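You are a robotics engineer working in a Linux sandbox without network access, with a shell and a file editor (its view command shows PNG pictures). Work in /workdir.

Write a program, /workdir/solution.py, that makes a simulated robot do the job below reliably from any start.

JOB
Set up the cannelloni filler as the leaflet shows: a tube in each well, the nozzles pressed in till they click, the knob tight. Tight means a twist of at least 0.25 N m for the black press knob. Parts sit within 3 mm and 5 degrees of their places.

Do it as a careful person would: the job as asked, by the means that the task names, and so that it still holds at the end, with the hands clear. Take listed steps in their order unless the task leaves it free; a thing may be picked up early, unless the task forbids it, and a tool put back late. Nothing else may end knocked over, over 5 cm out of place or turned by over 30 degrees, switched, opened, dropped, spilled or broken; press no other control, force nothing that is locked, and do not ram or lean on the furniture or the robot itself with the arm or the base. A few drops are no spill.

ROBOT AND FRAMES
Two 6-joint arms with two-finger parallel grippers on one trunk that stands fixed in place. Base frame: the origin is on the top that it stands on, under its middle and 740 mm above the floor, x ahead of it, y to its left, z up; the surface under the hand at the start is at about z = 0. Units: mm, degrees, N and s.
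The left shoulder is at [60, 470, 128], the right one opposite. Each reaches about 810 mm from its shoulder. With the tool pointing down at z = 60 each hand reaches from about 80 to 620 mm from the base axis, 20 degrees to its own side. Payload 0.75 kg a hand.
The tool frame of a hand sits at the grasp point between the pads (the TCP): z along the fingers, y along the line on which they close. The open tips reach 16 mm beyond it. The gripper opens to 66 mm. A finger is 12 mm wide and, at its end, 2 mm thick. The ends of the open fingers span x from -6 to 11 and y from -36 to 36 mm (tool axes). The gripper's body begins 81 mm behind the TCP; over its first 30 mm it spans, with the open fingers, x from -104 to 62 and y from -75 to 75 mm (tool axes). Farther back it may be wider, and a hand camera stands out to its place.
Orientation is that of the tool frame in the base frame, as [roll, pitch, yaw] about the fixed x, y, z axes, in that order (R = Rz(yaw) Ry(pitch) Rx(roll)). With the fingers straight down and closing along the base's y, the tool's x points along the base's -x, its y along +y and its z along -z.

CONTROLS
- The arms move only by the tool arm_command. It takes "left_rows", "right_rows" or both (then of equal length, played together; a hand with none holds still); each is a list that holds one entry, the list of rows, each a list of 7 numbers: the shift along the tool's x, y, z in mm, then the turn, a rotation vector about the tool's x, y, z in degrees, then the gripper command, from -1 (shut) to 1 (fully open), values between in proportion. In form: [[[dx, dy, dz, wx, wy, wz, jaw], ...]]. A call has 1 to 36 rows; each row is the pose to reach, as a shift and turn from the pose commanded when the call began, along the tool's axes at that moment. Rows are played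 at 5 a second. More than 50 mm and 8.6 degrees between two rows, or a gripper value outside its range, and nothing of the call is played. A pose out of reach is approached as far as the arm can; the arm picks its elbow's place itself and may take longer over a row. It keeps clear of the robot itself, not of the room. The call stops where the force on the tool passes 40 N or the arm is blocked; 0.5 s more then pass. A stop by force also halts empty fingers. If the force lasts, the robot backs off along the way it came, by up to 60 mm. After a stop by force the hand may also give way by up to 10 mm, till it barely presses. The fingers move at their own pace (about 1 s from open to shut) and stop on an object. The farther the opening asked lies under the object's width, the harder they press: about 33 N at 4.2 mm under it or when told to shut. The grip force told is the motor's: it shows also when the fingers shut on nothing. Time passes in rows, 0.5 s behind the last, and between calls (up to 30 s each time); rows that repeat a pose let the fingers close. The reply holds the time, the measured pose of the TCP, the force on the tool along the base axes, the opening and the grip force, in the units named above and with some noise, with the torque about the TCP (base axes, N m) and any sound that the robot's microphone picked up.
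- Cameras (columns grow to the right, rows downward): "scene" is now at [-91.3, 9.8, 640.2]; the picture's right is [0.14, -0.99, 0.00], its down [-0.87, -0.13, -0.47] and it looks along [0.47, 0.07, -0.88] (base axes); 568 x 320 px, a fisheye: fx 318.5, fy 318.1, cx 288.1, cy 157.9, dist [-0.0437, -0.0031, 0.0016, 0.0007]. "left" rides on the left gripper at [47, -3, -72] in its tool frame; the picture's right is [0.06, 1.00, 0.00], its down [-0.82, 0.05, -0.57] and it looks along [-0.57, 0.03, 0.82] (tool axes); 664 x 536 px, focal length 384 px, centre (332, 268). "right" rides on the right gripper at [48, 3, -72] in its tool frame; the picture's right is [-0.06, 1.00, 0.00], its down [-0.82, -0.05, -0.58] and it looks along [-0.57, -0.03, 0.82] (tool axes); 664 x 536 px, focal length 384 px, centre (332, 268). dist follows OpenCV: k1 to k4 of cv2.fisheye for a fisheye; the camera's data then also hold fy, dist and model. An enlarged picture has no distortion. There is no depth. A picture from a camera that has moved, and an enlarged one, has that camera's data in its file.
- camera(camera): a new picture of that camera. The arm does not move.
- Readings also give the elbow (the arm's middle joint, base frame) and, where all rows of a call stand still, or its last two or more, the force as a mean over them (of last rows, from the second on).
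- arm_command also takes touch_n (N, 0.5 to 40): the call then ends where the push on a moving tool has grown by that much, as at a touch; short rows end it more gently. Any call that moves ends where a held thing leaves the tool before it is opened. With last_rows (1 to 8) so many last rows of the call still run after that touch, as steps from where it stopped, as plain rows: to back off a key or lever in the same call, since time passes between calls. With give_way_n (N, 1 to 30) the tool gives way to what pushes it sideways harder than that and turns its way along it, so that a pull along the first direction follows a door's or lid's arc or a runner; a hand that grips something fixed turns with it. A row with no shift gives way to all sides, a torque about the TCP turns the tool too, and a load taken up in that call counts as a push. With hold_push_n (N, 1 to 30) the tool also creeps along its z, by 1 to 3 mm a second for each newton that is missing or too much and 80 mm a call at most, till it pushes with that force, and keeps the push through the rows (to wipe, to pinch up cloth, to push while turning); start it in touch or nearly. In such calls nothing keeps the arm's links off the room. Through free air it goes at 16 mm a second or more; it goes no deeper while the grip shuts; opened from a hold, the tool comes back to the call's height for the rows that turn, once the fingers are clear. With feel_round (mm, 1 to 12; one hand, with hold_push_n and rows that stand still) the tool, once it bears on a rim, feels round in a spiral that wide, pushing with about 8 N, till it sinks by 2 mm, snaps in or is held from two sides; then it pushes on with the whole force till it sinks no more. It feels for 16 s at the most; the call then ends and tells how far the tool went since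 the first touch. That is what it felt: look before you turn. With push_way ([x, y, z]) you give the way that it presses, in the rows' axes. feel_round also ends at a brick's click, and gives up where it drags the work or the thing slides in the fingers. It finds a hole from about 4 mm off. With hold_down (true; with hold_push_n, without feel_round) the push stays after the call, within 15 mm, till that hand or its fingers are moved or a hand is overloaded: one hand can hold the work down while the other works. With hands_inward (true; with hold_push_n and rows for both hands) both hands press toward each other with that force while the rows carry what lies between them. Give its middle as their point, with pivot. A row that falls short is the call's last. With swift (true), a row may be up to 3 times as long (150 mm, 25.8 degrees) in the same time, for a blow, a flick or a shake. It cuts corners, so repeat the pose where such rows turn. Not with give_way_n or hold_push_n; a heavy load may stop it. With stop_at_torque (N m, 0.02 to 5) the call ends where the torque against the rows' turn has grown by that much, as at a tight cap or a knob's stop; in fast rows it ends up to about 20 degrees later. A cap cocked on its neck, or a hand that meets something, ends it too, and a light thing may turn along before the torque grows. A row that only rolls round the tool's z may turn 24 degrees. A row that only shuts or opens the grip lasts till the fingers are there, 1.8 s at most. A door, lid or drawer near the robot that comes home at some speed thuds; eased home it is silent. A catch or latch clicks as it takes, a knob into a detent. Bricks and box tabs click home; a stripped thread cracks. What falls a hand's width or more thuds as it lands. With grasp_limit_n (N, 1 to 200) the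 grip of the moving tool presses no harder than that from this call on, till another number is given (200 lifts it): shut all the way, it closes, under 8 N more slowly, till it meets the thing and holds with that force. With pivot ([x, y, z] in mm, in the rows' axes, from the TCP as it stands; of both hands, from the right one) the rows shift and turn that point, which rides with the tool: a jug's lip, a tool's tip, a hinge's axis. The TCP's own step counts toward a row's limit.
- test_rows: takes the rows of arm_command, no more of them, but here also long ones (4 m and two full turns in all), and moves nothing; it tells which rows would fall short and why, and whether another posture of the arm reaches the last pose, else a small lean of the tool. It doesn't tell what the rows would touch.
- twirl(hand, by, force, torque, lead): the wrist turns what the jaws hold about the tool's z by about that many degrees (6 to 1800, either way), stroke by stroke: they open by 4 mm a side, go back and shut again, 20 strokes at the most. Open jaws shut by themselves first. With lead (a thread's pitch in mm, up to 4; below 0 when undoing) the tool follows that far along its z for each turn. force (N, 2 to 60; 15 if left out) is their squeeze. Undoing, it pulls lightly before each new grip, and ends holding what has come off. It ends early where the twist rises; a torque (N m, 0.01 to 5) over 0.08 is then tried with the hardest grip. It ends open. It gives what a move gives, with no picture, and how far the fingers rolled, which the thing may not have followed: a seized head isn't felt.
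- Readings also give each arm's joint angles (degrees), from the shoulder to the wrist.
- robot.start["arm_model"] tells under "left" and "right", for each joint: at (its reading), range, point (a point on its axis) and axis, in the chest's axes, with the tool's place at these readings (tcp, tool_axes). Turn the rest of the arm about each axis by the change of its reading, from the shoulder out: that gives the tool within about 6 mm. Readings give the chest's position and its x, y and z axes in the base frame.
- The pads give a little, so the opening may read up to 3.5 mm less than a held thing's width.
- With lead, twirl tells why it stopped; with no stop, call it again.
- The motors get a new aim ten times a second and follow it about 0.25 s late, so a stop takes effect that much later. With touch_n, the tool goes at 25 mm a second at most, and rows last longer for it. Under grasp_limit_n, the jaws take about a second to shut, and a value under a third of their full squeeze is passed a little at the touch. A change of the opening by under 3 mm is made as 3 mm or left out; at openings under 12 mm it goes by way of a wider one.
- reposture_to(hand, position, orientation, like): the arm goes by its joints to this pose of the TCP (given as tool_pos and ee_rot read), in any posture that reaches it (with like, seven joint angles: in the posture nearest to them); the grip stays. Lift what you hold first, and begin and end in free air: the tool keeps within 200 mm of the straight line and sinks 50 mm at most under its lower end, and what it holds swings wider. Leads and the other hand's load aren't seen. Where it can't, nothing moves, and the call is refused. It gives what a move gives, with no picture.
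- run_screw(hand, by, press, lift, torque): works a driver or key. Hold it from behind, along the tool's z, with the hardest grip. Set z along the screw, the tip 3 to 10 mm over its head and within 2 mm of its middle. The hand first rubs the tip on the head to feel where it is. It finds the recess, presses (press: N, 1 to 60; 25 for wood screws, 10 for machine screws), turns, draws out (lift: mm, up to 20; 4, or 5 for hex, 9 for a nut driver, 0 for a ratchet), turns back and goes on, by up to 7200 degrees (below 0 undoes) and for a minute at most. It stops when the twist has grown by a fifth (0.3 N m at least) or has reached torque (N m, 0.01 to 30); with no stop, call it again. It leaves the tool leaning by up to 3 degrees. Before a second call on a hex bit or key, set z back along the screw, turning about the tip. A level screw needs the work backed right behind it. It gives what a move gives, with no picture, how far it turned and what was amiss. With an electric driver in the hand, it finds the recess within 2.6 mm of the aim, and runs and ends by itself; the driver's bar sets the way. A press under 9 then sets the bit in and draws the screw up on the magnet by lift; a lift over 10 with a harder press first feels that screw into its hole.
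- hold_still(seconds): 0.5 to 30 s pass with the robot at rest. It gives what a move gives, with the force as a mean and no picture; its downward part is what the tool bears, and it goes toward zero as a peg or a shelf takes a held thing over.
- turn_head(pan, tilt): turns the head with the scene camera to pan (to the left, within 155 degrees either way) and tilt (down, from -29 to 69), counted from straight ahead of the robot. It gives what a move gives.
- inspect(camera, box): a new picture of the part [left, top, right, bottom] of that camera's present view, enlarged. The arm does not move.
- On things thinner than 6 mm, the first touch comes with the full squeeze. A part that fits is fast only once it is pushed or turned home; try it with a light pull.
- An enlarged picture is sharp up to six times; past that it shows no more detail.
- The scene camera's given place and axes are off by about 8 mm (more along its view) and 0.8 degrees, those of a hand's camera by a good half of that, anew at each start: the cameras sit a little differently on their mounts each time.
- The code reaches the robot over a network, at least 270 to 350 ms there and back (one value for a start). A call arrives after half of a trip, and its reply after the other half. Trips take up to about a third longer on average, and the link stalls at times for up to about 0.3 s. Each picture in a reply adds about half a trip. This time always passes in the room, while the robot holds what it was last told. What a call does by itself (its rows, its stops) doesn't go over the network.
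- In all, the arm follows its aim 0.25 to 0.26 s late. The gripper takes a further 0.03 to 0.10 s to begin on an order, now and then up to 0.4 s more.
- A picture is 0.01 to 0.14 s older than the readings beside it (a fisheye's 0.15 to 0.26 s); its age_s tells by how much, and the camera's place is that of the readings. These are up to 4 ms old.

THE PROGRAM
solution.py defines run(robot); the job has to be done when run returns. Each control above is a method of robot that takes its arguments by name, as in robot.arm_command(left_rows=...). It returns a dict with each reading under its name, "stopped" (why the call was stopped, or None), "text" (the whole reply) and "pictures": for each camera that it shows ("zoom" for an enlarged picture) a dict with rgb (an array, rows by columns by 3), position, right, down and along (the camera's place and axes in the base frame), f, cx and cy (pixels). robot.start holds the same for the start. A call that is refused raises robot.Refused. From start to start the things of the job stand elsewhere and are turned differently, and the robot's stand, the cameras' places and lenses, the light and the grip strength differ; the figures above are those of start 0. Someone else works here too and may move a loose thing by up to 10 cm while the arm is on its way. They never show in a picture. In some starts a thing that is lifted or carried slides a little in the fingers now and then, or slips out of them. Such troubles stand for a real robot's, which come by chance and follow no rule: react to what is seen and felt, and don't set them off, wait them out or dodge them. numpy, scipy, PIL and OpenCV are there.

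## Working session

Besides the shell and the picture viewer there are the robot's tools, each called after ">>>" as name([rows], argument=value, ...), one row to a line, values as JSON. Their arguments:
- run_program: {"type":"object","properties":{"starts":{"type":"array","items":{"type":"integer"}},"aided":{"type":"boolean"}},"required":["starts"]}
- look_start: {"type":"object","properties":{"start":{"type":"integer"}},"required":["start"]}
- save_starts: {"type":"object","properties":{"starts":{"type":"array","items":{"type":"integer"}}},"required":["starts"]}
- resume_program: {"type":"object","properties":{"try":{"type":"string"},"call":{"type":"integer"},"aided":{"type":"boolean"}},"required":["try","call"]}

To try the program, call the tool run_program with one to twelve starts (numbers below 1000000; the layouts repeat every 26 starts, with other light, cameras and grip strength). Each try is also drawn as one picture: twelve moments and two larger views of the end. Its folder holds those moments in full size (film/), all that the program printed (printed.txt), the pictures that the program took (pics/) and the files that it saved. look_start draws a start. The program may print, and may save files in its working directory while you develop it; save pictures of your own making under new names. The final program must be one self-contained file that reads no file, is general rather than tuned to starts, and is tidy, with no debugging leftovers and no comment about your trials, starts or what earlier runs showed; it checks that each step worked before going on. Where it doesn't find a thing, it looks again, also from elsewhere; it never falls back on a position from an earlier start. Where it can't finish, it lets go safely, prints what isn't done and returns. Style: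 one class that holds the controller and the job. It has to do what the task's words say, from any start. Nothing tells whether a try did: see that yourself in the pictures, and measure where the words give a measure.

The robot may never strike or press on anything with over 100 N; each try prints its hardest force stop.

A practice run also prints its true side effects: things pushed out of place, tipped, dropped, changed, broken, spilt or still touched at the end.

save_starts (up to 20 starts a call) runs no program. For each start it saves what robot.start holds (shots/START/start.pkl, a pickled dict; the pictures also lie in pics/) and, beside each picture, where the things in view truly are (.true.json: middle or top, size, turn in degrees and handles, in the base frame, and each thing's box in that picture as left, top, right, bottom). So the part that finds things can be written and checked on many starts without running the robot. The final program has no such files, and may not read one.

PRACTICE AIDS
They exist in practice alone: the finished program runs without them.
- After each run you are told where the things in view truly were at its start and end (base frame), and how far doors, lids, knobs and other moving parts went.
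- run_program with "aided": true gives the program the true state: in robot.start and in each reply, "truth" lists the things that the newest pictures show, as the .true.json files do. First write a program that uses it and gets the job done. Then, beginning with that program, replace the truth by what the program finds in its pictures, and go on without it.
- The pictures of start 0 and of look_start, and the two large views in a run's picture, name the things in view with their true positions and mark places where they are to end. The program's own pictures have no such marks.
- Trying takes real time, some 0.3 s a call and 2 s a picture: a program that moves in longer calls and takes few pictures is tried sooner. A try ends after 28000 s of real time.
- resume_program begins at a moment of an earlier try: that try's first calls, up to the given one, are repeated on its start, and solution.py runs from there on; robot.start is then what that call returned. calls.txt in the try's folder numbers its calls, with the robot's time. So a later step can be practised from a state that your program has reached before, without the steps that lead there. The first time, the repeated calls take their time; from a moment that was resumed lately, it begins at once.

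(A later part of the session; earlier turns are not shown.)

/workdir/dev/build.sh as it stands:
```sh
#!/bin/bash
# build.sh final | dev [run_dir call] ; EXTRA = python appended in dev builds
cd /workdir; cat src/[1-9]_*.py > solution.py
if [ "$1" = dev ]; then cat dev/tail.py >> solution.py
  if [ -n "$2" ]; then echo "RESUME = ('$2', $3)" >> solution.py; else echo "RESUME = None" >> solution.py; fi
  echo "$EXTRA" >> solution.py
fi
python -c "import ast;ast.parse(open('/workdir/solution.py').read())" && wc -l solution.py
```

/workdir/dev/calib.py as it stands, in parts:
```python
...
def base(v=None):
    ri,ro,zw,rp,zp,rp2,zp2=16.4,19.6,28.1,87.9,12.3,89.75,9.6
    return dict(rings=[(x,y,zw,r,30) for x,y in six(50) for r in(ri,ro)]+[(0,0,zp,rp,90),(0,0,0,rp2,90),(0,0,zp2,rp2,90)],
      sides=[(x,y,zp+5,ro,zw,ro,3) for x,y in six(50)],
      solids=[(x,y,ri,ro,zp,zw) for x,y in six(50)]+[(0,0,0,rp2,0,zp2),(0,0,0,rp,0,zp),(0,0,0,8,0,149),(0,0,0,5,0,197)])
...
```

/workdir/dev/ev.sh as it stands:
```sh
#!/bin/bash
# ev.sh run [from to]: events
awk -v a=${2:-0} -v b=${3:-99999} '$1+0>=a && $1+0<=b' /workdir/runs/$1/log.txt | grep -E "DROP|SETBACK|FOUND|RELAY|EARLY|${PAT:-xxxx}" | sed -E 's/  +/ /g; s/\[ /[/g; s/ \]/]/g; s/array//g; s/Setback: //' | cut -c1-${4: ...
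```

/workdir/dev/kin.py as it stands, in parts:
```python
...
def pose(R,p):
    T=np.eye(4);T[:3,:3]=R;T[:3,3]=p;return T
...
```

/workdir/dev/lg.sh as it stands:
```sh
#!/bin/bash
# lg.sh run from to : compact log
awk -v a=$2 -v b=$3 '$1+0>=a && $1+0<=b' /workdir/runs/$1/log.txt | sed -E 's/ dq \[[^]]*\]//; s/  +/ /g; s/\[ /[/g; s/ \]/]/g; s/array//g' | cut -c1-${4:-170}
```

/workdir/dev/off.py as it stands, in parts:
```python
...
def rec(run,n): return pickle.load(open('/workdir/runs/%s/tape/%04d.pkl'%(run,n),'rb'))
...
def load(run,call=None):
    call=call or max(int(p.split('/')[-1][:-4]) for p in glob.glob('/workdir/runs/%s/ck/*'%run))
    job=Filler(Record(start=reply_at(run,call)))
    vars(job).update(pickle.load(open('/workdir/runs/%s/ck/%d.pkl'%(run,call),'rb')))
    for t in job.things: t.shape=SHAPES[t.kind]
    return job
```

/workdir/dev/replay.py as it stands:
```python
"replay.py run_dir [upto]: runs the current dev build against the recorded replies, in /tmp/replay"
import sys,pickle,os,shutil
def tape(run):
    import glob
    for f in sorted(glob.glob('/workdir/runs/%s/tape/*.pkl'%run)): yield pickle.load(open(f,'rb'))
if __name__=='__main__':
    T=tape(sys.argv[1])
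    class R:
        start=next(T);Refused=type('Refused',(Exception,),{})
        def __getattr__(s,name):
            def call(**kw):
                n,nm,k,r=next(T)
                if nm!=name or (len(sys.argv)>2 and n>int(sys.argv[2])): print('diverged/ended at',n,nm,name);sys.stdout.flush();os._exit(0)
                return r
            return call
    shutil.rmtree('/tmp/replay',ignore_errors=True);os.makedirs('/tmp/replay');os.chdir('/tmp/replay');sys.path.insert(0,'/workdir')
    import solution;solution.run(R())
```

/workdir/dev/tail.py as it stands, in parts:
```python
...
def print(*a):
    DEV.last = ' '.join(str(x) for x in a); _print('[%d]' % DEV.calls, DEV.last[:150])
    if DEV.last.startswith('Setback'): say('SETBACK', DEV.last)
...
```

```bash
cd /workdir && cat dev/tail.py; cat dev/off.py; cat dev/ed.py; ls dev
```

```text
# ======== DEV ONLY
import os, pickle, time, traceback, re
np.set_printoptions(precision=1, suppress=True, linewidth=200)
DEV = Record(calls=0, n=0, log=None, truth={}, ctx='')
def say(*a):
    DEV.log.write('%3d %s\n' % (DEV.calls, ' '.join(str(x) for x in a))); DEV.log.flush()
DEV.drop_in = None; DROP = {}; DEV.drops = Counter()
DEV.last = ''; _print = print
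def print(*a):
    DEV.last = ' '.join(str(x) for x in a); _print('[%d]' % DEV.calls, DEV.last[:150])
    if DEV.last.startswith('Setback'): say('SETBACK', DEV.last)
class Proxy:
    def __init__(s, robot): s.r = robot; s.start = robot.start; s.Refused = robot.Refused; os.makedirs('tape', exist_ok=True); pickle.dump(robot.start, open('tape/0000.pkl', 'wb'))
    def __getattr__(s, name):
        def call(**kw):
            if name == 'arm_command' and DEV.drop_in is not None:
                key = next(k for k in kw if k.endswith('_rows')); rows = kw[key][0]; n = DEV.drop_in
                if len(rows) > n:
                    DEV.drop_in = None; say('DROP', DEV.drop_kind, 'row', n)
                    jaw = min(1, 2 * (PARTS[DEV.drop_kind].width + 14) / 66 - 1)
                    n = min(n, 33); rows = (rows + [rows[-1]] * 3)[:n + 3]
                    call(**{key: [rows[:n] + [row[:6] + [jaw] for row in rows[n:]]]})
                    r = dict(call(**{key: [[[0, 0, 0, 0, 0, 0, jaw]] * 3]})); r['stopped'] = 'let go for a test'
                    return r
                DEV.drop_in -= len(rows)
            r = getattr(s.r, name)(**kw); DEV.calls += 1
            pickle.dump((DEV.calls, name, kw, r), open('tape/%04d.pkl' % DEV.calls, 'wb'))
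            extra = [l for l in r['text'].split('\n') if not re.match(r'(time|left_|right_|chest|head pan|taken$|.*stops so far|.* joints allow|.* times; it has)', l)]
            if extra or r['stopped']: say('  TEXT', name, r['stopped'], ' | '.join(extra)[:600])
            if r.get('truth'): DEV.truth = r['truth']
            return r
        return call
def name_of(shape): return next((k for k in SHAPES if SHAPES[k] is shape), 'fingers' if shape.hulls else 'disc')
def overlay(view, shape, fit, guess, tag):
    im = (255 * (view.rgb / 255.) ** .75).astype(np.uint8)
    for pose, c, r in ((guess, (255, 255, 0), 0), (fit.pose, (255, 0, 255), 1)):
        for u in project(view, apply(pose, outline(view, shape, pose)[:, :3]))[0]: cv2.circle(im, tuple(int(x) for x in u.round()), r, c, -1)
    DEV.n += 1; label = '%03d_%d_%s_%s' % (DEV.calls, DEV.n, tag, name_of(shape))
    cv2.putText(im, '%s %.2f %d' % (label, fit.share, fit.count), (4, im.shape[0] - 8), 0, .6, (255, 255, 0), 2)
    cv2.imwrite('ov/%s.jpg' % label, im[..., ::-1])
    say('  fit', tag, name_of(shape), 'share %.2f n %d' % (fit.share, fit.count), fit.change)
def _wrap_fit(f):
    def g(view, shape, guess, *a, **k):
        fit = f(view, shape, guess, *a, **k); who = traceback.extract_stack()[-2].name
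        if who not in ('on_table', '<genexpr>', 'sightings', 'locate', 'table_fits', '<listcomp>', 'seated', 'perched') and not (who == 'refit' and view.rgb.shape[0] == 568): overlay(view, shape, fit, guess, who)
        return fit
    return g
locate, refine = _wrap_fit(locate), _wrap_fit(refine)
class Dev(Filler):
    def send(self, arm, orders, **o):
        before = arm.order
        try: super().send(arm, orders, **o)
        finally:
            h = arm.hand; who = [f.name for f in traceback.extract_stack()[-6:-1] if f.name not in ('follow', 'send', '_')][-2:]
            say('/'.join(who), h[0], len(orders), 'pad', apply(self.tool(arm), PAD), 'err', apply(self.tool(arm), PAD) - apply(self.tool(arm, arm.goal), PAD), 'dq', np.array2string(self.joints(arm) - arm.goal, precision=2),
                'F', np.array(self.reply[h + '_ft_force']), 'w', self.width(arm), self.reply[h + '_finger_force'])
            pickle.dump(dict(call=DEV.calls, hand=h, who=who, before=before, order=arm.order, read=self.reading(arm), way=arm.way, held=arm.held and arm.held.kind,
                             wrench=self.reply[h + '_ft_force'] + self.reply[h + '_wrist_torque']), DEV.servo); DEV.servo.flush()
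    def lift(self, arm):
        k = arm.held.kind
        if traceback.extract_stack()[-2].name == 'pick' and DEV.drops[k] < DROP.get(k, (0, 0))[1] and DEV.dice.random() < DROP[k][0]:
            DEV.drop_kind = k; DEV.drop_in = int(DEV.dice.integers(3, 22) if DEV.dice.random() < 0.6 else DEV.dice.integers(22, 48)); DEV.drops[k] += 1
        super().lift(arm)
    def measure_anchor(self, view, anchor):
        k = next((a.held.kind for a in self.arms if a.held), None)
        if k in HOVER and not DEV.drops['hover', k] and DEV.dice.random() < HOVER[k]: DEV.drops['hover', k] = 1; DEV.drop_kind = k; DEV.drop_in = 0
        return super().measure_anchor(view, anchor)
    def let_go(self, arm):
        DEV.drop_in = None; super().let_go(arm)
    def holds(self, arm, thing):
        return super().holds(arm, thing) and self.reply[arm.hand + '_finger_force'] > 0.5 if DROP else super().holds(arm, thing)
    def discover(self, views, kinds, *a, **k):
        n = len(self.things); t = time.process_time(); super().discover(views, kinds, *a, **k)
        for th in self.things[n:] if self.ready else []: say('FOUND', th.kind, apply(th.pose, th.shape.middle), 'tilt %.0f' % tilt_of(th.pose), traceback.extract_stack()[-2].name, '%.0fs' % (time.process_time() - t))
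    def search(self, views=None):
        super().search(views)
        if self.ready: say('TRUTH', *['%s%s t%s' % (t['name'].split()[-1][:3], np.array(t['centre']).astype(int), t.get('tilt')) for t in DEV.truth or [] if t['name'].split()[-1] in self.lost])
    def restate_order(self, arm):
        super().restate_order(arm); say('restate', arm.hand, self.reply[arm.hand + '_joint angles'])
    def calibrate(self):
        super().calibrate()
        if self.evidence: a = self.evidence[-1].arm; say('  calib', self.base.pose[:2, 3], a.offset, a.stand, untwist(inverse(CAMERA_MOUNT[a.hand]) @ a.mount))
    def skew(self, d):
        v = super().skew(d); say('  skew %.1f' % v); return v
    def plan(self, kind):
        t = time.process_time(); p = super().plan(kind)
        say('PLAN', kind, '%.1fs' % (time.process_time() - t), p and (p.arm.hand, p.thing.pose[:3, 3], 'tilt %.0f' % (180 - tilt_of(p.grip)), 'cost %.1f' % p.cost, 'slot' if p.slot is not None else 'RELAY', (p.slot if p.slot is not None else p.spot)[:3, 3]))
        return p
    def early_plan(self, kind):
        t = time.process_time(); p = super().early_plan(kind)
        if p: say('EARLY', p.thing.kind, '%.1fs' % (time.process_time() - t), p.arm.hand, p.thing.pose[:3, 3], 'tilt %.0f' % (180 - tilt_of(p.grip)), 'cost %.1f' % p.cost, p.spot[:3, 3])
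        return p
    def survey(self, views=None):
        v = super().survey(views); say('SURVEY', *['%s%s' % (t.kind[:3], apply(t.pose, t.shape.middle).round().astype(int)) for t in self.things if not t.placed]); return v
    def recover(self):
        say('RECOVER', DEV.last)
        super().recover()
    def roll(self, arm, angle, step, **o):
        super().roll(arm, angle, step, **o); say('   >> roll %.0f' % angle, 'q3 %.1f q6 %.1f' % tuple(self.reading(arm)[[2, 5]]), 'tilt %.1f' % (180 - tilt_of(self.tool(arm))), 'T', self.reply[arm.hand + '_wrist_torque'][2])
    def take(self, kind):
        d = dict(vars(self)); d.pop('robot'); d.pop('reply'); d.pop('prepare', None)
        things = [t.shape for t in self.things]
        for t in self.things: t.shape = None
        pickle.dump(d, open('ck/%d.pkl' % DEV.calls, 'wb'))
        for t, s in zip(self.things, things): t.shape = s
        say('ADVANCE', kind, 'cpu %.0f' % time.process_time(), 'wall %.0f' % (time.time() - DEV.t0))
        super().take(kind)
def run(robot):
    os.makedirs('ov', exist_ok=True); os.makedirs('ck', exist_ok=True); DEV.log = open('log.txt', 'w'); DEV.servo = open('servo.pkl', 'wb'); DEV.t0 = time.time()
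    job = Dev(Proxy(robot)); DEV.dice = np.random.default_rng(SEED + int(robot.start['pictures']['scene']['rgb'].sum()) if 'scene' in (robot.start.get('pictures') or {}) else SEED)
    try:
        if RESUME:
            vars(job).update(pickle.load(open('/workdir/runs/%s/ck/%d.pkl' % RESUME, 'rb'))); DEV.calls = RESUME[1]
            for t in job.things: t.shape = SHAPES[t.kind]
            job.ready = True
        job.work()
    except Exception:
        say(traceback.format_exc()); print('FAILED at call', DEV.calls, traceback.format_exc().split('\n')[-2])
    print('placed', sum(t.placed for t in job.things), 'cpu %.0f wall %.0f' % (time.process_time(), time.time() - DEV.t0))
def _finder(name):
    f = getattr(Filler, name)
    def g(self, view, kind, *a):
        fits = f(self, view, kind, *a); good = [x for x in fits if x.quality > 0.3 and not self.collides(SHAPES[kind], x.pose)]
        if good and kind in self.lost: say('  CAND', name, kind, *['%s t%.0f sh%.2f n%d q%.2f;' % (apply(x.pose, SHAPES[kind].middle).round().astype(int), tilt_of(x.pose), x.share, x.count, x.quality) for x in good])
        return fits
    setattr(Dev, name, g)
for _n in ('on_table', 'seated', 'perched'): _finder(_n)
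SKIP = (); SEED = 0; HOVER = {}
_remaining = Filler.remaining
Dev.remaining = lambda self, kind: 0 if kind in SKIP else _remaining(self, kind)
"offline job from a checkpoint"
import sys,pickle,glob; sys.path[:0]=['/workdir/dev','/workdir']
from replay import tape
from solution import *
import solution
class NoLog:
    def write(s,x): sys.stdout.write(x)
    def flush(s): pass
DEV.log=NoLog()
def rec(run,n): return pickle.load(open('/workdir/runs/%s/tape/%04d.pkl'%(run,n),'rb'))
def reply_at(run,call):
    for n in range(call,0,-1):
        try: r=rec(run,n)[3]
        except FileNotFoundError: break
        if 'left_tool_pos' in r: return r
    r={}
    for h in SIDE:
        p=forward(h,PARKED); r[h+'_tool_pos']=p[:3,3]; r[h+'_ee_rot']=Rotation.from_matrix(p[:3,:3]).as_euler('xyz',degrees=True); r[h+'_grip_width']=66.
    return r
def load(run,call=None):
    call=call or max(int(p.split('/')[-1][:-4]) for p in glob.glob('/workdir/runs/%s/ck/*'%run))
    job=Filler(Record(start=reply_at(run,call)))
    vars(job).update(pickle.load(open('/workdir/runs/%s/ck/%d.pkl'%(run,call),'rb')))
    for t in job.things: t.shape=SHAPES[t.kind]
    return job
def sub(path, a, b, n=1):
    path={'g':'src/1_geometry.py','v':'src/2_vision.py','a':'src/3_arm.py','s':'src/4_see.py','j':'src/5_job.py','t':'dev/tail.py'}.get(path,path)
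    s=open('/workdir/'+path).read(); assert s.count(a)>=1,(path,a); open('/workdir/'+path,'w').write(s.replace(a,b) if n==0 else s.replace(a,b,n))
def method(path, name, text):
    "replace a method (or top-level function) whole"
    import re
    path={'g':'src/1_geometry.py','v':'src/2_vision.py','a':'src/3_arm.py','s':'src/4_see.py','j':'src/5_job.py','t':'dev/tail.py'}.get(path,path)
    s=open('/workdir/'+path).read()
    m=re.search(r'^(    |)def %s\(.*\n(?:(?:\1 .*|)\n)*'%name,s,re.M); assert m,name
    tail=m.group(0)[len(m.group(0).rstrip('\n')):]
    open('/workdir/'+path,'w').write(s[:m.start()]+(text.strip('\n')+tail if text.strip() else '')+s[m.end():])
__pycache__
base.pkl
basemargin.py
basemargin2.py
build.sh
calib.py
cases.py
drift.py
drift2.py
ed.py
ev.sh
exp_leaf.py
exp_settle.py
fing.py
fish.py
fitk.py
geo.py
gripcases.py
kin.py
lg.sh
off.py
ov.py
replay.py
show.py
sliptest.py
snap.py
stiff.py
stray.py
t.py
t2.py
t82.py
t83.py
tail.py
track.py
util.py
v5.pkl
yaw.py
```

```bash
cd /workdir && cp solution.py dev/final_v1.py && EXTRA="" bash dev/build.sh dev && du -sh runs && df -h /workdir | tail -1
```

```text
1962 solution.py
12G	runs
/dev/vda        252G   13G   69G  16% /
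```

>>> run_program(starts=[16,21,23,24,25], aided=true)

```text
start 16: the program ran to its end; ended at 1244 s after 541 calls; force stops 0; side effects: none; picture: runs/037_start16/film.png
truly, at the start (base frame, mm): cannelloni tube middle [147.0, 336.0, 45.0], turned -78.0 degrees; cannelloni tube middle [240.0, 145.0, 45.0], turned -54.0 degrees; cannelloni tube middle [488.0, -24.0, 45.0], turned 40.0 degrees; cannelloni tube middle [301.0, 154.0, 45.0], turned -20.0 degrees; cannelloni tube middle [290.0, 215.0, 45.0], turned 176.0 degrees; cannelloni tube middle [337.0, 460.0, 45.0], turned 174.0 degrees; black spacer sleeve middle [369.0, 161.0, 48.0], turned 125.0 degrees; white nozzle disc middle [524.0, 387.0, 15.0], turned 72.0 degrees; clear barrel middle [246.0, -433.0, 28.0], turned 84.0 degrees; blue piston middle [481.0, -374.0, 20.0], turned -177.0 degrees; red nozzle middle [345.0, -191.0, 10.0], turned 174.0 degrees; red nozzle middle [340.0, -123.0, 10.0], turned 57.0 degrees; red nozzle middle [357.0, -313.0, 10.0], turned 4.0 degrees; red nozzle middle [279.0, -300.0, 10.0], turned 11.0 degrees; red nozzle middle [226.0, -286.0, 10.0], turned 108.0 degrees; red nozzle middle [447.0, -197.0, 10.0], turned 178.0 degrees
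truly, at the end (base frame, mm): cannelloni tube middle [282.0, 36.0, 59.0], turned 87.0 degrees; cannelloni tube middle [324.0, -40.0, 59.0], turned -52.0 degrees; cannelloni tube middle [370.0, 36.0, 59.0], turned 160.0 degrees; cannelloni tube middle [281.0, -16.0, 59.0], turned 39.0 degrees; white nozzle disc middle [325.0, 10.0, 125.0], turned -89.0 degrees; clear barrel middle [325.0, 10.0, 145.0], turned -27.0 degrees; blue piston middle [325.0, 10.0, 160.0], turned -83.0 degrees; red nozzle middle [326.0, -40.0, 111.0], turned -76.0 degrees; red nozzle middle [368.0, 35.0, 111.0], turned 73.0 degrees; red nozzle middle [369.0, -15.0, 111.0], turned -46.0 degrees; red nozzle middle [282.0, 34.0, 111.0], turned -91.0 degrees; red nozzle middle [282.0, -16.0, 111.0], turned -156.0 degrees; black press knob middle [325.0, 10.0, 189.0], turned -63.0 degrees; nozzle block middle [263.0, -194.0, 17.0], turned -91.0 degrees
[269] Setback: the right arm was stopped: stopped in row 29 (right hand): the arm was blocked (upper arm on something outside); the commanded pose is now th
[316] Setback: the right arm was stopped: stopped in row 23 (right hand): the held thing left the tool; the commanded pose is now the measured one.
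[541] The filler is set up.
[541] placed 17 cpu 77 wall 1575

start 21: the program ran to its end; ended at 1246 s after 544 calls; force stops 0; side effects: none; picture: runs/037_start21/film.png
truly, at the start (base frame, mm): cannelloni tube middle [330.0, 293.0, 45.0], turned 50.0 degrees; cannelloni tube middle [177.0, 40.0, 45.0], turned 125.0 degrees; cannelloni tube middle [108.0, 75.0, 45.0], turned 131.0 degrees; cannelloni tube middle [208.0, 263.0, 45.0], turned 74.0 degrees; cannelloni tube middle [483.0, 246.0, 45.0], turned -43.0 degrees; cannelloni tube middle [98.0, -87.0, 45.0], turned 107.0 degrees; black spacer sleeve middle [277.0, 81.0, 48.0], turned 17.0 degrees; white nozzle disc middle [433.0, 117.0, 15.0], turned -91.0 degrees; clear barrel middle [254.0, -532.0, 28.0], turned -175.0 degrees; blue piston middle [445.0, -305.0, 20.0], turned -90.0 degrees; red nozzle middle [179.0, -37.0, 10.0], turned -63.0 degrees; red nozzle middle [600.0, -519.0, 10.0], turned 42.0 degrees; red nozzle middle [129.0, -173.0, 10.0], turned 141.0 degrees; red nozzle middle [347.0, -319.0, 10.0], turned 33.0 degrees; red nozzle middle [233.0, -420.0, 10.0], turned -1.0 degrees; red nozzle middle [453.0, -150.0, 10.0], turned 159.0 degrees
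truly, at the end (base frame, mm): cannelloni tube middle [326.0, -140.0, 59.0], turned 97.0 degrees; cannelloni tube middle [326.0, -40.0, 59.0], turned -167.0 degrees; cannelloni tube middle [281.0, -64.0, 59.0], turned 138.0 degrees; cannelloni tube middle [281.0, -116.0, 59.0], turned 1.0 degrees; cannelloni tube middle [369.0, -113.0, 59.0], turned 91.0 degrees; white nozzle disc middle [325.0, -90.0, 125.0], turned -31.0 degrees; clear barrel middle [325.0, -90.0, 145.0], turned 98.0 degrees; blue piston middle [325.0, -90.0, 160.0], turned -102.0 degrees; red nozzle middle [369.0, -65.0, 111.0], turned 65.0 degrees; red nozzle middle [368.0, -115.0, 111.0], turned -60.0 degrees; red nozzle middle [325.0, -140.0, 111.0], turned -78.0 degrees; red nozzle middle [282.0, -64.0, 111.0], turned 128.0 degrees; red nozzle middle [326.0, -40.0, 111.0], turned 69.0 degrees; red nozzle middle [282.0, -114.0, 111.0], turned -161.0 degrees; black press knob middle [325.0, -90.0, 189.0], turned 129.0 degrees; nozzle block middle [265.0, -290.0, 17.0], turned -90.0 degrees
[383] Setback: the right arm was stopped: stopped in row 1 (right hand): the held thing left the tool; the commanded pose is now the measured one.
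[544] The filler is set up.
[544] placed 17 cpu 82 wall 1491

start 23: the program ran to its end; ended at 1274 s after 532 calls; force stops 0; side effects: none; picture: runs/037_start23/film.png
truly, at the start (base frame, mm): cannelloni tube middle [406.0, 356.0, 45.0], turned -18.0 degrees; cannelloni tube middle [296.0, 405.0, 45.0], turned 123.0 degrees; cannelloni tube middle [155.0, 282.0, 45.0], turned 115.0 degrees; cannelloni tube middle [321.0, 323.0, 45.0], turned 109.0 degrees; cannelloni tube middle [221.0, 355.0, 45.0], turned -58.0 degrees; cannelloni tube middle [76.0, 239.0, 45.0], turned -152.0 degrees; black spacer sleeve middle [236.0, 262.0, 48.0], turned -87.0 degrees; white nozzle disc middle [445.0, 245.0, 15.0], turned -90.0 degrees; clear barrel middle [283.0, -459.0, 28.0], turned 165.0 degrees; blue piston middle [401.0, -187.0, 20.0], turned -83.0 degrees; red nozzle middle [199.0, 151.0, 10.0], turned 177.0 degrees; red nozzle middle [508.0, -357.0, 10.0], turned 84.0 degrees; red nozzle middle [316.0, -314.0, 10.0], turned -124.0 degrees; red nozzle middle [184.0, 1.0, 10.0], turned -37.0 degrees; red nozzle middle [453.0, -12.0, 10.0], turned -151.0 degrees; red nozzle middle [213.0, -310.0, 10.0], turned 12.0 degrees
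truly, at the end (base frame, mm): cannelloni tube middle [325.0, -41.0, 59.0], turned -93.0 degrees; cannelloni tube middle [281.0, 36.0, 59.0], turned -87.0 degrees; cannelloni tube middle [282.0, -15.0, 59.0], turned 68.0 degrees; white nozzle disc middle [325.0, 11.0, 125.0], turned -90.0 degrees; clear barrel middle [326.0, 11.0, 145.0], turned 50.0 degrees; blue piston middle [325.0, 11.0, 160.0], turned -98.0 degrees; red nozzle middle [281.0, 36.0, 111.0], turned 164.0 degrees; red nozzle middle [325.0, -39.0, 111.0], turned -57.0 degrees; red nozzle middle [368.0, -14.0, 111.0], turned -54.0 degrees; red nozzle middle [368.0, 36.0, 111.0], turned 49.0 degrees; red nozzle middle [282.0, -14.0, 111.0], turned -161.0 degrees; black press knob middle [325.0, 10.0, 189.0], turned 178.0 degrees; nozzle block middle [265.0, -190.0, 17.0], turned -90.0 degrees
[337] Setback: the right arm was stopped: stopped in row 6 (right hand): the arm was blocked (upper arm on something outside); the commanded pose is now the
[532] The filler is set up.
[532] placed 17 cpu 80 wall 1600

start 24: the program ran to its end; ended at 861 s after 398 calls; force stops 0; side effects: none; picture: runs/037_start24/film.png
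truly, at the start (base frame, mm): cannelloni tube middle [143.0, 198.0, 45.0], turned -72.0 degrees; cannelloni tube middle [247.0, 330.0, 45.0], turned -15.0 degrees; cannelloni tube middle [248.0, 226.0, 45.0], turned -95.0 degrees; cannelloni tube middle [418.0, 179.0, 45.0], turned -152.0 degrees; cannelloni tube middle [267.0, 498.0, 45.0], turned 42.0 degrees; cannelloni tube middle [92.0, 119.0, 45.0], turned 74.0 degrees; black spacer sleeve middle [408.0, 41.0, 48.0], turned -62.0 degrees; white nozzle disc middle [368.0, 305.0, 15.0], turned -84.0 degrees; clear barrel middle [255.0, -325.0, 28.0], turned -90.0 degrees; blue piston middle [374.0, -162.0, 20.0], turned -94.0 degrees; red nozzle middle [100.0, -150.0, 10.0], turned -117.0 degrees; red nozzle middle [13.0, -267.0, 10.0], turned 78.0 degrees; red nozzle middle [28.0, -156.0, 10.0], turned 40.0 degrees; red nozzle middle [65.0, -247.0, 10.0], turned -156.0 degrees; red nozzle middle [369.0, -349.0, 10.0], turned -86.0 degrees; red nozzle middle [120.0, -60.0, 10.0], turned -53.0 degrees
truly, at the end (base frame, mm): cannelloni tube middle [233.0, 35.0, 59.0], turned 59.0 degrees; cannelloni tube middle [318.0, 84.0, 59.0], turned -103.0 degrees; cannelloni tube middle [275.0, 111.0, 59.0], turned -170.0 degrees; cannelloni tube middle [231.0, 85.0, 59.0], turned -112.0 degrees; cannelloni tube middle [276.0, 9.0, 59.0], turned 58.0 degrees; white nozzle disc middle [275.0, 60.0, 125.0], turned 90.0 degrees; clear barrel middle [255.0, -325.0, 28.0], turned -90.0 degrees; blue piston middle [374.0, -162.0, 20.0], turned -94.0 degrees; red nozzle middle [318.0, 85.0, 111.0], turned 23.0 degrees; red nozzle middle [13.0, -267.0, 10.0], turned 78.0 degrees; red nozzle middle [232.0, 85.0, 111.0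], turned 130.0 degrees; red nozzle middle [275.0, 110.0, 111.0], turned 49.0 degrees; red nozzle middle [276.0, 10.0, 111.0], turned -73.0 degrees; red nozzle middle [319.0, 35.0, 111.0], turned -46.0 degrees; black press knob middle [440.0, -334.0, 10.0], turned 14.0 degrees; nozzle block middle [215.0, -140.0, 17.0], turned -90.0 degrees
[322] Setback: the right arm was stopped: stopped in row 14 (right hand): the arm was blocked (upper arm on something outside); the commanded pose is now th
[330] Setback: the right arm was stopped: stopped in row 14 (right hand): the arm was blocked; the commanded pose is now the measured one.
[338] Setback: the right arm was stopped: stopped in row 15 (right hand): the arm was blocked (upper arm on something outside); the commanded pose is now th
[346] Setback: the right arm was stopped: stopped in row 15 (right hand): the arm was blocked; the commanded pose is now the measured one.
[354] Setback: the right arm was stopped: stopped in row 14 (right hand): the arm was blocked; the commanded pose is now the measured one.
[362] Setback: the right arm was stopped: stopped in row 15 (right hand): the arm was blocked; the commanded pose is now the measured one.
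[370] Setback: the right arm was stopped: stopped in row 15 (right hand): the arm was blocked (upper arm on something outside); the commanded pose is now th
[378] Setback: the right arm was stopped: stopped in row 15 (right hand): the arm was blocked (upper arm on something outside); the commanded pose is now th
[386] Setback: the right arm was stopped: stopped in row 15 (right hand): the arm was blocked (upper arm on something outside); the commanded pose is now th
[394] Setback: the right arm was stopped: stopped in row 15 (right hand): the arm was blocked; the commanded pose is now the measured one.
[398] Not done: 1 nozzle, 1 barrel, 1 piston, 1 knob, tightening.
[398] placed 13 cpu 77 wall 802

start 25: the program ran to its end; ended at 1190 s after 518 calls; force stops 1, the hardest at 40 N; side effects: none; picture: runs/037_start25/film.png
truly, at the start (base frame, mm): cannelloni tube middle [504.0, 399.0, 45.0], turned -22.0 degrees; cannelloni tube middle [397.0, 445.0, 45.0], turned 10.0 degrees; cannelloni tube middle [417.0, 515.0, 45.0], turned -55.0 degrees; cannelloni tube middle [233.0, 286.0, 45.0], turned 29.0 degrees; cannelloni tube middle [156.0, 93.0, 45.0], turned -171.0 degrees; cannelloni tube middle [291.0, 267.0, 45.0], turned 36.0 degrees; black spacer sleeve middle [168.0, 340.0, 48.0], turned -96.0 degrees; white nozzle disc middle [440.0, 264.0, 15.0], turned -94.0 degrees; clear barrel middle [267.0, -462.0, 28.0], turned -75.0 degrees; blue piston middle [409.0, -251.0, 20.0], turned -82.0 degrees; red nozzle middle [172.0, -5.0, 10.0], turned -163.0 degrees; red nozzle middle [153.0, -66.0, 10.0], turned 154.0 degrees; red nozzle middle [445.0, -449.0, 10.0], turned 41.0 degrees; red nozzle middle [213.0, 208.0, 10.0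], turned -94.0 degrees; red nozzle middle [455.0, -124.0, 10.0], turned 17.0 degrees; red nozzle middle [85.0, -299.0, 10.0], turned -50.0 degrees
truly, at the end (base frame, mm): cannelloni tube middle [284.0, -38.0, 59.0], turned 87.0 degrees; cannelloni tube middle [264.0, 47.0, 59.0], turned 131.0 degrees; cannelloni tube middle [252.0, -1.0, 59.0], turned 109.0 degrees; white nozzle disc middle [299.0, 10.0, 125.0], turned -107.0 degrees; clear barrel middle [298.0, 10.0, 145.0], turned 138.0 degrees; blue piston middle [299.0, 11.0, 160.0], turned -120.0 degrees; red nozzle middle [347.0, 21.0, 111.0], turned 40.0 degrees; red nozzle middle [250.0, -1.0, 111.0], turned -172.0 degrees; red nozzle middle [284.0, -38.0, 111.0], turned -78.0 degrees; red nozzle middle [333.0, -26.0, 111.0], turned -81.0 degrees; red nozzle middle [265.0, 47.0, 111.0], turned 136.0 degrees; black press knob middle [299.0, 10.0, 189.0], turned -72.0 degrees; nozzle block middle [265.0, -190.0, 17.0], turned -90.0 degrees
[514] Setback: the left arm was stopped: stopped in row 4 (left hand): the force on the tool passed its limit at 40 N (the readings are from after the stop)
[518] The filler is set up.
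[518] placed 17 cpu 68 wall 1493
```

```bash
cd /workdir && cat > dev/wall.py <<'E'
import sys; sys.path.insert(0,'/workdir/dev')
from off import *
for run,calls in (('037_start16',[269]),('037_start23',[337]),('037_start24',[322,330,338,346,354])):
    job=load(run); print(run,'table',job.table,'base',job.base.pose[:2,3], 'offset', job.arms[1].offset)
    for c in calls:
        r=rec(run,c)[3]; print(c,r['right_joint angles'],r['right_elbow'],r['right_tool_pos'],r['right_ft_force'])
E
python dev/wall.py; bash dev/lg.sh 037_start16 262 275 200; bash dev/lg.sh 037_start23 330 340 200
```

```text
[0] 037_start16 table [ -60.  730. -630.  640.] base [326.4   6.8] offset [ 0.3  0.2  0.1 -2.4  0.5 -5.3]
[0] 269 [74.5, -33.4, 0.0, 128.3, -24.2, 73.6, 54.5] [29.0, -581.2, 410.9] [195.5, -274.7, 206.5] [-0.5, -1.6, -0.4]
[0] 037_start23 table [ -60.  730. -630.  650.] base [326.8  14.6] offset [-1.5 -0.5  0.3  5.7 -1.4 -0.6]
[0] 337 [75.2, -30.7, 0.0, 135.8, -33.6, 73.9, 65.1] [34.0, -568.9, 416.1] [213.5, -303.7, 169.8] [1.3, 2.8, 1.5]
[0] 037_start24 table [ -60.  680. -580.  690.] base [277.   60.2] offset [-1.2 -0.4  0.1  2.4  0.7 -2.6]
[0] 322 [78.5, -21.0, 0.0, 135.8, 7.6, 63.7, 13.2] [50.0, -521.2, 428.9] [81.8, -243.7, 105.4] [-1.5, -3.0, -3.2]
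[0] 330 [77.6, -21.0, 0.0, 135.3, 7.3, 64.1, 13.3] [48.9, -521.0, 429.1] [86.3, -242.8, 107.7] [-1.1, -1.6, -3.2]
[0] 338 [78.2, -21.0, 0.0, 135.2, 7.4, 64.1, 12.9] [48.9, -521.1, 428.8] [84.0, -241.8, 108.1] [-1.5, -3.0, -2.2]
[0] 346 [78.4, -21.0, 0.0, 135.6, 7.4, 63.8, 13.3] [49.9, -521.0, 429.0] [83.1, -242.6, 106.6] [-2.0, -2.0, -2.6]
[0] 354 [78.1, -21.0, 0.0, 134.8, 7.4, 64.3, 13.3] [49.0, -521.1, 429.0] [84.9, -240.6, 110.0] [-1.4, -1.8, -2.5]
262 press/push r 4 pad [284.1 -17.5 128.1] err [-0.2 0.3 -0.1] F [-1.6 -0.6 9.8] w 22.3 33.3
263 press/push r 4 pad [284. -17.9 127.7] err [-0.3 -0.1 -0.5] F [-1. -2. 15.4] w 22.3 32.9
264 TEXT arm_command None heard: snap
264 press/push r 4 pad [283.9 -17.7 126.7] err [-0.3 0.1 -1.5] F [-2.6 -2. 20.4] w 22.3 33.3
265 press/push r 4 pad [284. -17.7 127.] err [-0.3 0.1 -1.2] F [-0.7 -1.3 4.7] w 22.3 33.0
266 let_go/set_jaws r 3 pad [284.4 -18.5 126.2] err [0.4 -0.8 -0.8] F [0.1 1.4 1.3] w 33.1 0.1
267 let_go/glide r 7 pad [250. -31.4 155.7] err [-0.4 -1.4 1.3] F [0.9 6.6 -0.4] w 33.1 0.0
268 fit check nozzle share 0.95 n 53 [0.6 -1.1 -1.4 -0. 0.4 -0.]
268 fit measure_disc disc share 0.97 n 291 [-0.7 -0.3 -0.4 -0.2 -0.1 1.8]
268 ADVANCE nozzle cpu 53 wall 585
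268 PLAN nozzle 0.2s ('right', ([245.8, -285.6, 5.4]), 'tilt 52', 'cost 11.6', 'slot', ([25. , -43.3, -20.]))
269 TEXT arm_command stopped in row 29 (right hand): the arm was blocked (upper arm on something outside); the commanded pose is now the measured one the right upper arm leant on something, up to 31 N
269 travel/cross r 34 pad [205. -276.8 197.] err [0. 0. 0.] F [-0.5 -1.6 -0.4] w 38.2 0.0
269 SETBACK Setback: the right arm was stopped: stopped in row 29 (right hand): the arm was blocked (upper arm on something outside); the commanded pose is now the measured one.
269 RECOVER Setback: the right arm was stopped: stopped in row 29 (right hand): the arm was blocked (upper arm on something outside); the commanded pose is now the measured one.
270 TEXT arm_command None the right upper arm leant on something, up to 7 N
270 park/cross l 3 pad [384. 413.5 289.] err [0.7 -0.8 -0.4] F [-3.1 0.4 -0.8] w 41.0 0.1
271 restate left [9.0, -4.9, 0.0, 82.0, 0.0, 102.8, 9.0]
272 park/cross r 9 pad [379.8 -424.2 285.8] err [1. 1.3 -1.1] F [-5.6 -0.3 -3.8] w 38.2 0.1
273 restate right [9.0, -4.6, 0.0, 81.8, 0.4, 103.0, 8.7]
330 travel/cross r 11 pad [182.4 -309. 55.5] err [1.2 1.8 1.] F [1.1 5. 0.2] w 38.3 0.1
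331 fit refit nozzle share 0.89 n 93 [-0.1 3.3 -1.4 -0. 0. -0.]
332 pick/glide r 4 pad [188.1 -308.1 36.3] err [-1.4 0.1 0.1] F [-0.2 0.8 2.8] w 38.3 0.1
333 pick/glide r 6 pad [201. -309. 12.5] err [-0.1 0.2 -0.4] F [-0.5 0.4 2.] w 38.3 0.0
334 pick/set_jaws r 3 pad [201.3 -309.3 12.3] err [0.3 -0.3 -0.2] F [-0.8 0.4 2.1] w 22.4 30.5
335 lift/glide r 6 pad [200.8 -311.1 36.6] err [-0.2 -2.1 -0.9] F [0.2 -0.3 -5.8] w 22.4 30.9
336 fit measure_grip nozzle share 0.80 n 60 [-0.6 0.1 -0.2 -0.1 -0.5 -0.1]
337 TEXT arm_command stopped in row 6 (right hand): the arm was blocked (upper arm on something outside); the commanded pose is now the measured one the right upper arm leant on something, up to 71 N 
337 travel/cross r 36 pad [204.7 -306.1 149.6] err [0. 0. 0.] F [1.3 2.8 1.5] w 22.4 31.2
337 SETBACK Setback: the right arm was stopped: stopped in row 6 (right hand): the arm was blocked (upper arm on something outside); the commanded pose is now the measured one.
337 RECOVER Setback: the right arm was stopped: stopped in row 6 (right hand): the arm was blocked (upper arm on something outside); the commanded pose is now the measured one.
338 TEXT arm_command None the right upper arm leant on something, up to 27 N | hardest press of base, trunk or arm so far: 70 N
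338 lift/glide r 6 pad [205.2 -306. 169.3] err [0.5 0.1 -5.4] F [0.8 7. -5.6] w 22.4 31.6
339 TEXT arm_command None the right upper arm leant on something, up to 33 N | hardest press of base, trunk or arm so far: 70 N
339 park/cross l 3 pad [374.4 423.3 285.7] err [0.3 0.2 -1.6] F [-4.6 1.3 -4.4] w 33.3 0.0
340 TEXT reposture_to None the right upper arm leant on something, up to 33 N | hardest press of base, trunk or arm so far: 70 N
340 restate left [8.9, -4.7, 0.0, 82.0, 0.0, 102.9, 8.8]
```

```bash
cd /workdir && bash dev/ev.sh 037_start25 400 520 160 | head; bash dev/lg.sh 037_start25 470 520 190
```

```text
514 SETBACK the left arm was stopped: stopped in row 4 (left hand): the force on the tool passed its limit at 40 N (the readings are from after the stop); the c
470 stroke/nudge l 8 pad [326. 5.2 191.3] err [-0.3 -0.4 -1.9] F [-6.4 11.2 0.1] w 39.4 10.4
471 roll/roll l 22 pad [324. 9.7 190.7] err [-0.8 -0.5 -2.6] F [-3.4 4.2 -0.4] w 39.4 9.8
471 >> roll 150 q3 26.0 q6 0.7 tilt 0.4 T 0.01
472 roll/roll l 22 pad [327.8 7.2 190.] err [-0.5 0.3 -3.3] F [5. -8.1 10.3] w 39.4 9.8
472 >> roll 150 q3 26.9 q6 -149.3 tilt 0.4 T 0.08
473 stroke/relax l 2 pad [328. 7.2 190.] err [0.1 -0. 0.] F [2.3 -4.5 3.2] w 39.4 9.7
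474 stroke/set_jaws l 3 pad [327.8 7.4 189.6] err [0. 0.1 -0.4] F [5.5 -10.1 3.4] w 56.3 0.0
475 roll/roll l 8 pad [324.2 10.7 196.2] err [-0.1 0.3 6.1] F [2.9 -5.2 2.9] w 56.3 0.1
475 >> roll -150 q3 25.6 q6 0.2 tilt 0.1 T 0.01
476 roll/roll l 8 pad [325.4 5.9 196.7] err [-0.3 0.1 6.7] F [-5.5 9. -3.4] w 56.3 0.1
476 >> roll -150 q3 25.2 q6 149.8 tilt 0.1 T 0.02
477 fit measure_knob knob share 0.91 n 101 [0. -0. -1.1 -0.3 -0.2 14.9]
477 fit measure_knob knob share 0.90 n 100 [0.1 -0. -1.2 -0.3 -0.3 -0.]
477 fit measure_knob knob share 0.90 n 99 [0.1 -0. -1.2 -0.2 -0.3 -15.]
478 tighten/glide l 8 pad [326.9 5.9 193.1] err [1.1 -0.6 0.3] F [8. -13.5 5.1] w 56.3 0.1
479 tighten/relax l 2 pad [326.6 6.4 193.6] err [-0.3 0.5 0.5] F [2.9 -3.6 0.8] w 56.3 0.1
480 stroke/set_jaws l 3 pad [325.7 6.1 200.4] err [-1.2 0.3 7.3] F [1.5 -5.1 5.4] w 41.4 9.8
481 stroke/nudge l 8 pad [325.7 6.1 200.3] err [-1.3 0.3 8.2] F [-1.7 2.5 5.4] w 41.4 9.9
482 roll/roll l 22 pad [324.4 9.9 197.3] err [-1. -0.5 5.2] F [4.3 -9.7 14.1] w 41.2 9.2
482 >> roll 150 q3 27.5 q6 0.3 tilt 0.9 T 0.08
483 roll/roll l 22 pad [327.6 6.8 195.9] err [-1.4 -0.4 3.9] F [0.5 -1.8 6.9] w 41.2 10.3
483 >> roll 150 q3 26.7 q6 -149.6 tilt 0.5 T 0.09
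484 stroke/relax l 2 pad [327.6 6.9 195.9] err [0. 0.1 -0.] F [7.3 -11. 7.3] w 41.2 9.5
485 stroke/set_jaws l 3 pad [327.6 7. 193.6] err [0. 0.2 -2.3] F [7.5 -11.2 4.8] w 56.3 0.1
486 roll/roll l 8 pad [324.3 10.7 200.7] err [0.3 0.7 4.8] F [-3.3 6.5 -3.5] w 56.3 0.1
486 >> roll -150 q3 26.1 q6 -0.1 tilt 0.9 T 0.02
487 roll/roll l 8 pad [325.5 5.8 198.5] err [0. 0.4 2.5] F [0. -0.8 0.6] w 56.3 0.1
487 >> roll -150 q3 26.3 q6 149.3 tilt 0.7 T 0.02
488 fit measure_knob knob share 0.90 n 99 [0. 0.2 -0.8 -0.3 -0.1 19.]
488 fit measure_knob knob share 0.90 n 99 [0. 0.2 -0.8 -0.3 -0.1 4.]
488 fit measure_knob knob share 0.90 n 99 [0. 0.2 -0.8 -0.3 -0.2 -10.9]
489 tighten/glide l 8 pad [326.1 6.1 192.9] err [0.3 -0.1 0.9] F [8. -12.7 4.2] w 56.3 0.0
490 tighten/relax l 2 pad [325.9 6.5 193.1] err [-0.2 0.3 0.2] F [-1.3 2.5 -2.2] w 56.3 0.0
491 stroke/set_jaws l 3 pad [325.7 5.6 194.8] err [-0.4 -0.6 1.9] F [-6.6 8.7 -4.2] w 38.3 10.3
492 stroke/nudge l 8 pad [325.7 5.7 194.8] err [-0.4 -0.4 2.9] F [-4.9 8. 0.] w 38.3 10.4
493 roll/roll l 22 pad [324.6 9.9 193.9] err [-0.1 -0.9 2.] F [3.6 -8. 10.6] w 38.3 9.4
493 >> roll 150 q3 27.8 q6 0.1 tilt 0.5 T 0.06
494 roll/roll l 22 pad [327.7 6.9 192.6] err [-0.5 -0.6 0.7] F [1.4 -3.7 4.1] w 38.3 9.8
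494 >> roll 150 q3 28.5 q6 -149.8 tilt 0.4 T 0.05
495 stroke/relax l 2 pad [327.6 6.8 192.6] err [-0. -0.1 -0.] F [-0.3 0.1 -0.8] w 38.3 10.2
496 stroke/set_jaws l 3 pad [327.7 6.8 192.6] err [0.1 -0.1 -0.] F [-0.8 0.7 -2.1] w 56.3 0.0
497 roll/roll l 8 pad [324.1 10.6 192.8] err [0. 0.4 0.2] F [4.6 -6.6 3.7] w 56.3 0.1
497 >> roll -150 q3 28.4 q6 -0.3 tilt 0.3 T 0.0
498 roll/roll l 8 pad [326.1 5.1 189.1] err [0.5 -0.5 -3.5] F [6.8 -12.7 3.4] w 56.3 0.1
498 >> roll -150 q3 28.7 q6 149.6 tilt 0.1 T -0.02
499 fit measure_knob knob share 0.91 n 100 [-0.1 0. -0.7 -0.4 -0.1 17.6]
499 fit measure_knob knob share 0.90 n 99 [-0.2 0. -0.7 -0.3 -0. 2.6]
499 fit measure_knob knob share 0.91 n 100 [-0.2 0.1 -0.6 -0.3 -0.1 -12.3]
500 tighten/relax l 2 pad [325.9 5.7 190.6] err [-0.2 0.6 1.5] F [-1.2 1.4 -2.1] w 56.3 0.1
501 stroke/set_jaws l 3 pad [325.7 5.5 188.3] err [-0.4 0.4 -0.7] F [-2.9 5. -3.8] w 41.0 9.9
502 stroke/nudge l 8 pad [325.8 5.6 188.4] err [-0.3 0.5 0.3] F [-5.6 9. 0.3] w 40.9 9.8
503 TEXT arm_command stopped in row 13 (left hand): the torque grew by the amount asked; the commanded pose is now the measured one stopped in row 13 (left hand): the torque grew by the amou
503 roll/roll l 22 pad [322.7 7.2 187.8] err [0. 0. 0.] F [-6.7 10.3 -2.4] w 40.7 9.0
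503 >> roll 150 q3 28.3 q6 69.9 tilt 0.3 T -0.07
504 snug/set_jaws l 3 pad [322.5 7.3 187.7] err [-0.2 0.1 -0.2] F [6.1 -9.6 9.3] w 40.1 32.7
505 roll/roll l 2 pad [322.4 7.3 187.6] err [-0.3 -0.1 -0.2] F [2.1 -4.8 5.4] w 40.1 32.8
505 >> roll 4 q3 28.6 q6 68.8 tilt 0.3 T 0.21
506 roll/roll l 2 pad [322.4 7.5 187.6] err [-0.3 0. -0.2] F [5.9 -9.5 9.5] w 40.1 32.8
506 >> roll 4 q3 28.5 q6 65.5 tilt 0.4 T 0.23
507 roll/roll l 2 pad [322.4 7.6 187.6] err [-0.3 -0.1 -0.2] F [-2.9 3.2 -0.2] w 40.1 32.5
507 >> roll 4 q3 28.9 q6 62.3 tilt 0.2 T 0.35
508 roll/roll l 2 pad [322.4 7.9 187.6] err [-0.3 0. -0.2] F [6.7 -12.5 8.6] w 40.1 32.4
508 >> roll 4 q3 30.0 q6 59.2 tilt 0.2 T 0.36
509 roll/roll l 2 pad [322.4 8. 187.6] err [-0.3 0. -0.2] F [4.4 -8.2 8.7] w 40.1 32.1
509 >> roll 4 q3 30.2 q6 56.2 tilt 0.1 T 0.5
510 stroke/relax l 2 pad [322.3 8. 187.6] err [-0.1 -0. 0.] F [6.5 -10. 8.6] w 40.1 32.2
511 stroke/set_jaws l 3 pad [322.3 8.1 189.9] err [-0.1 0.1 2.3] F [-7.3 10.1 -4.4] w 56.2 0.0
512 fit measure_knob knob share 0.91 n 100 [-0.5 1.2 -1. -0. -0. -5.]
512 fit measure_knob knob share 0.89 n 98 [-0.5 1.2 -1. -0. -0. -20.]
512 fit measure_knob knob share 0.91 n 100 [-0.5 1.2 -1. 0.1 -0.1 9.9]
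513 take/tighten l 11 pad [303.8 16.1 195.7] err [-7.8 -10.8 -14.4] F [11.7 -26.7 -0.6] w 57.8 5.0
514 TEXT arm_command stopped in row 4 (left hand): the force on the tool passed its limit at 40 N (the readings are from after the stop); the commanded pose is now the measured one stopped i
514 park/cross l 14 pad [287. 18.5 201.2] err [0. 0. 0.] F [-6.9 8.7 -5.1] w 56.3 0.5
514 SETBACK Setback: the left arm was stopped: stopped in row 4 (left hand): the force on the tool passed its limit at 40 N (the readings are from after the stop); the commanded pose is now 
515 park/cross l 14 pad [391.1 422. 288.9] err [3.6 4.1 -0.] F [6.7 -0.8 4.1] w 56.2 0.0
516 restate left [8.6, -4.9, 0.0, 81.8, -0.1, 102.7, 8.8]
517 park/cross r 3 pad [372.5 -421.7 286.6] err [-1. -0.6 -1.1] F [-5.7 -1.1 -5.1] w 49.1 0.1
518 restate right [8.8, -5.0, 0.0, 82.1, 0.2, 103.2, 8.7]
```

```bash
cd /workdir && grep -l "leant" runs/*/log.txt; grep -h "leant" runs/0[23]*/log.txt | sed -E 's/.*(the (left|right) [a-z ]+ leant on [a-z ]+, up to [0-9]+ N).*/\1/' | sort | uniq -c | sort -rn | head -30; echo; grep -h "TEXT" runs/0{26,31,34,37}*/log.txt | sed -E 's/^ *[0-9]+ +TEXT [a-z_]+ //; s/[0-9.]+/N/g' | cut -c1-150 | sort | uniq -c | sort -rn | head -40
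```

```text
runs/037_start16/log.txt
runs/037_start23/log.txt
runs/037_start24/log.txt
      8 the right upper arm leant on something, up to 5 N
      7 the right upper arm leant on something, up to 6 N
      3 the right upper arm leant on something, up to 33 N
      2 the right upper arm leant on something, up to 4 N
      2 the right upper arm leant on something, up to 31 N
      2 the right upper arm leant on something, up to 30 N
      2 the right upper arm leant on something, up to 27 N
      2 the right upper arm leant on something, up to 24 N
      2 the right upper arm leant on something, up to 17 N
      1 the right upper arm leant on something, up to 8 N
      1 the right upper arm leant on something, up to 71 N
      1 the right upper arm leant on something, up to 7 N
      1 the right upper arm leant on something, up to 29 N
      1 the right upper arm leant on something, up to 21 N

    219 None heard: snap
    154 None hardest press of base, trunk or arm so far: N N
     22 stopped in row N (right hand): the torque grew by the amount asked; the commanded pose is now the measured one stopped in row N (right hand): the torq
     19 None the right upper arm leant on something, up to N N
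     14 stopped in row N (left hand): the torque grew by the amount asked; the commanded pose is now the measured one stopped in row N (left hand): the torque
      7 stopped in row N (right hand): the held thing left the tool; the commanded pose is now the measured one stopped in row N (right hand): the held thing 
      7 stopped in row N (right hand): the arm was blocked (upper arm on something outside); the commanded pose is now the measured one the right upper arm le
      5 stopped in row N (right hand): the arm was blocked; the commanded pose is now the measured one the right upper arm leant on something, up to N N | sto
      4 None the right upper arm leant on something, up to N N | hardest press of base, trunk or arm so far: N N
      3 stopped in row N (left hand): the held thing left the tool; the commanded pose is now the measured one stopped in row N (left hand): the held thing le
      1 stopped in row N (left hand): the torque grew by the amount asked; the commanded pose is now the measured one hardest press of base, trunk or arm so f
      1 stopped in row N (left hand): the force on the tool passed its limit at N N (the readings are from after the stop); the commanded pose is now the meas
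      1 None right hand out of reach, approached as far as the arm can: row N (row N: the arm would meet the robot's body; short by N mm and N degrees)
      1 None heard: snap | hardest press of base, trunk or arm so far: N N
```

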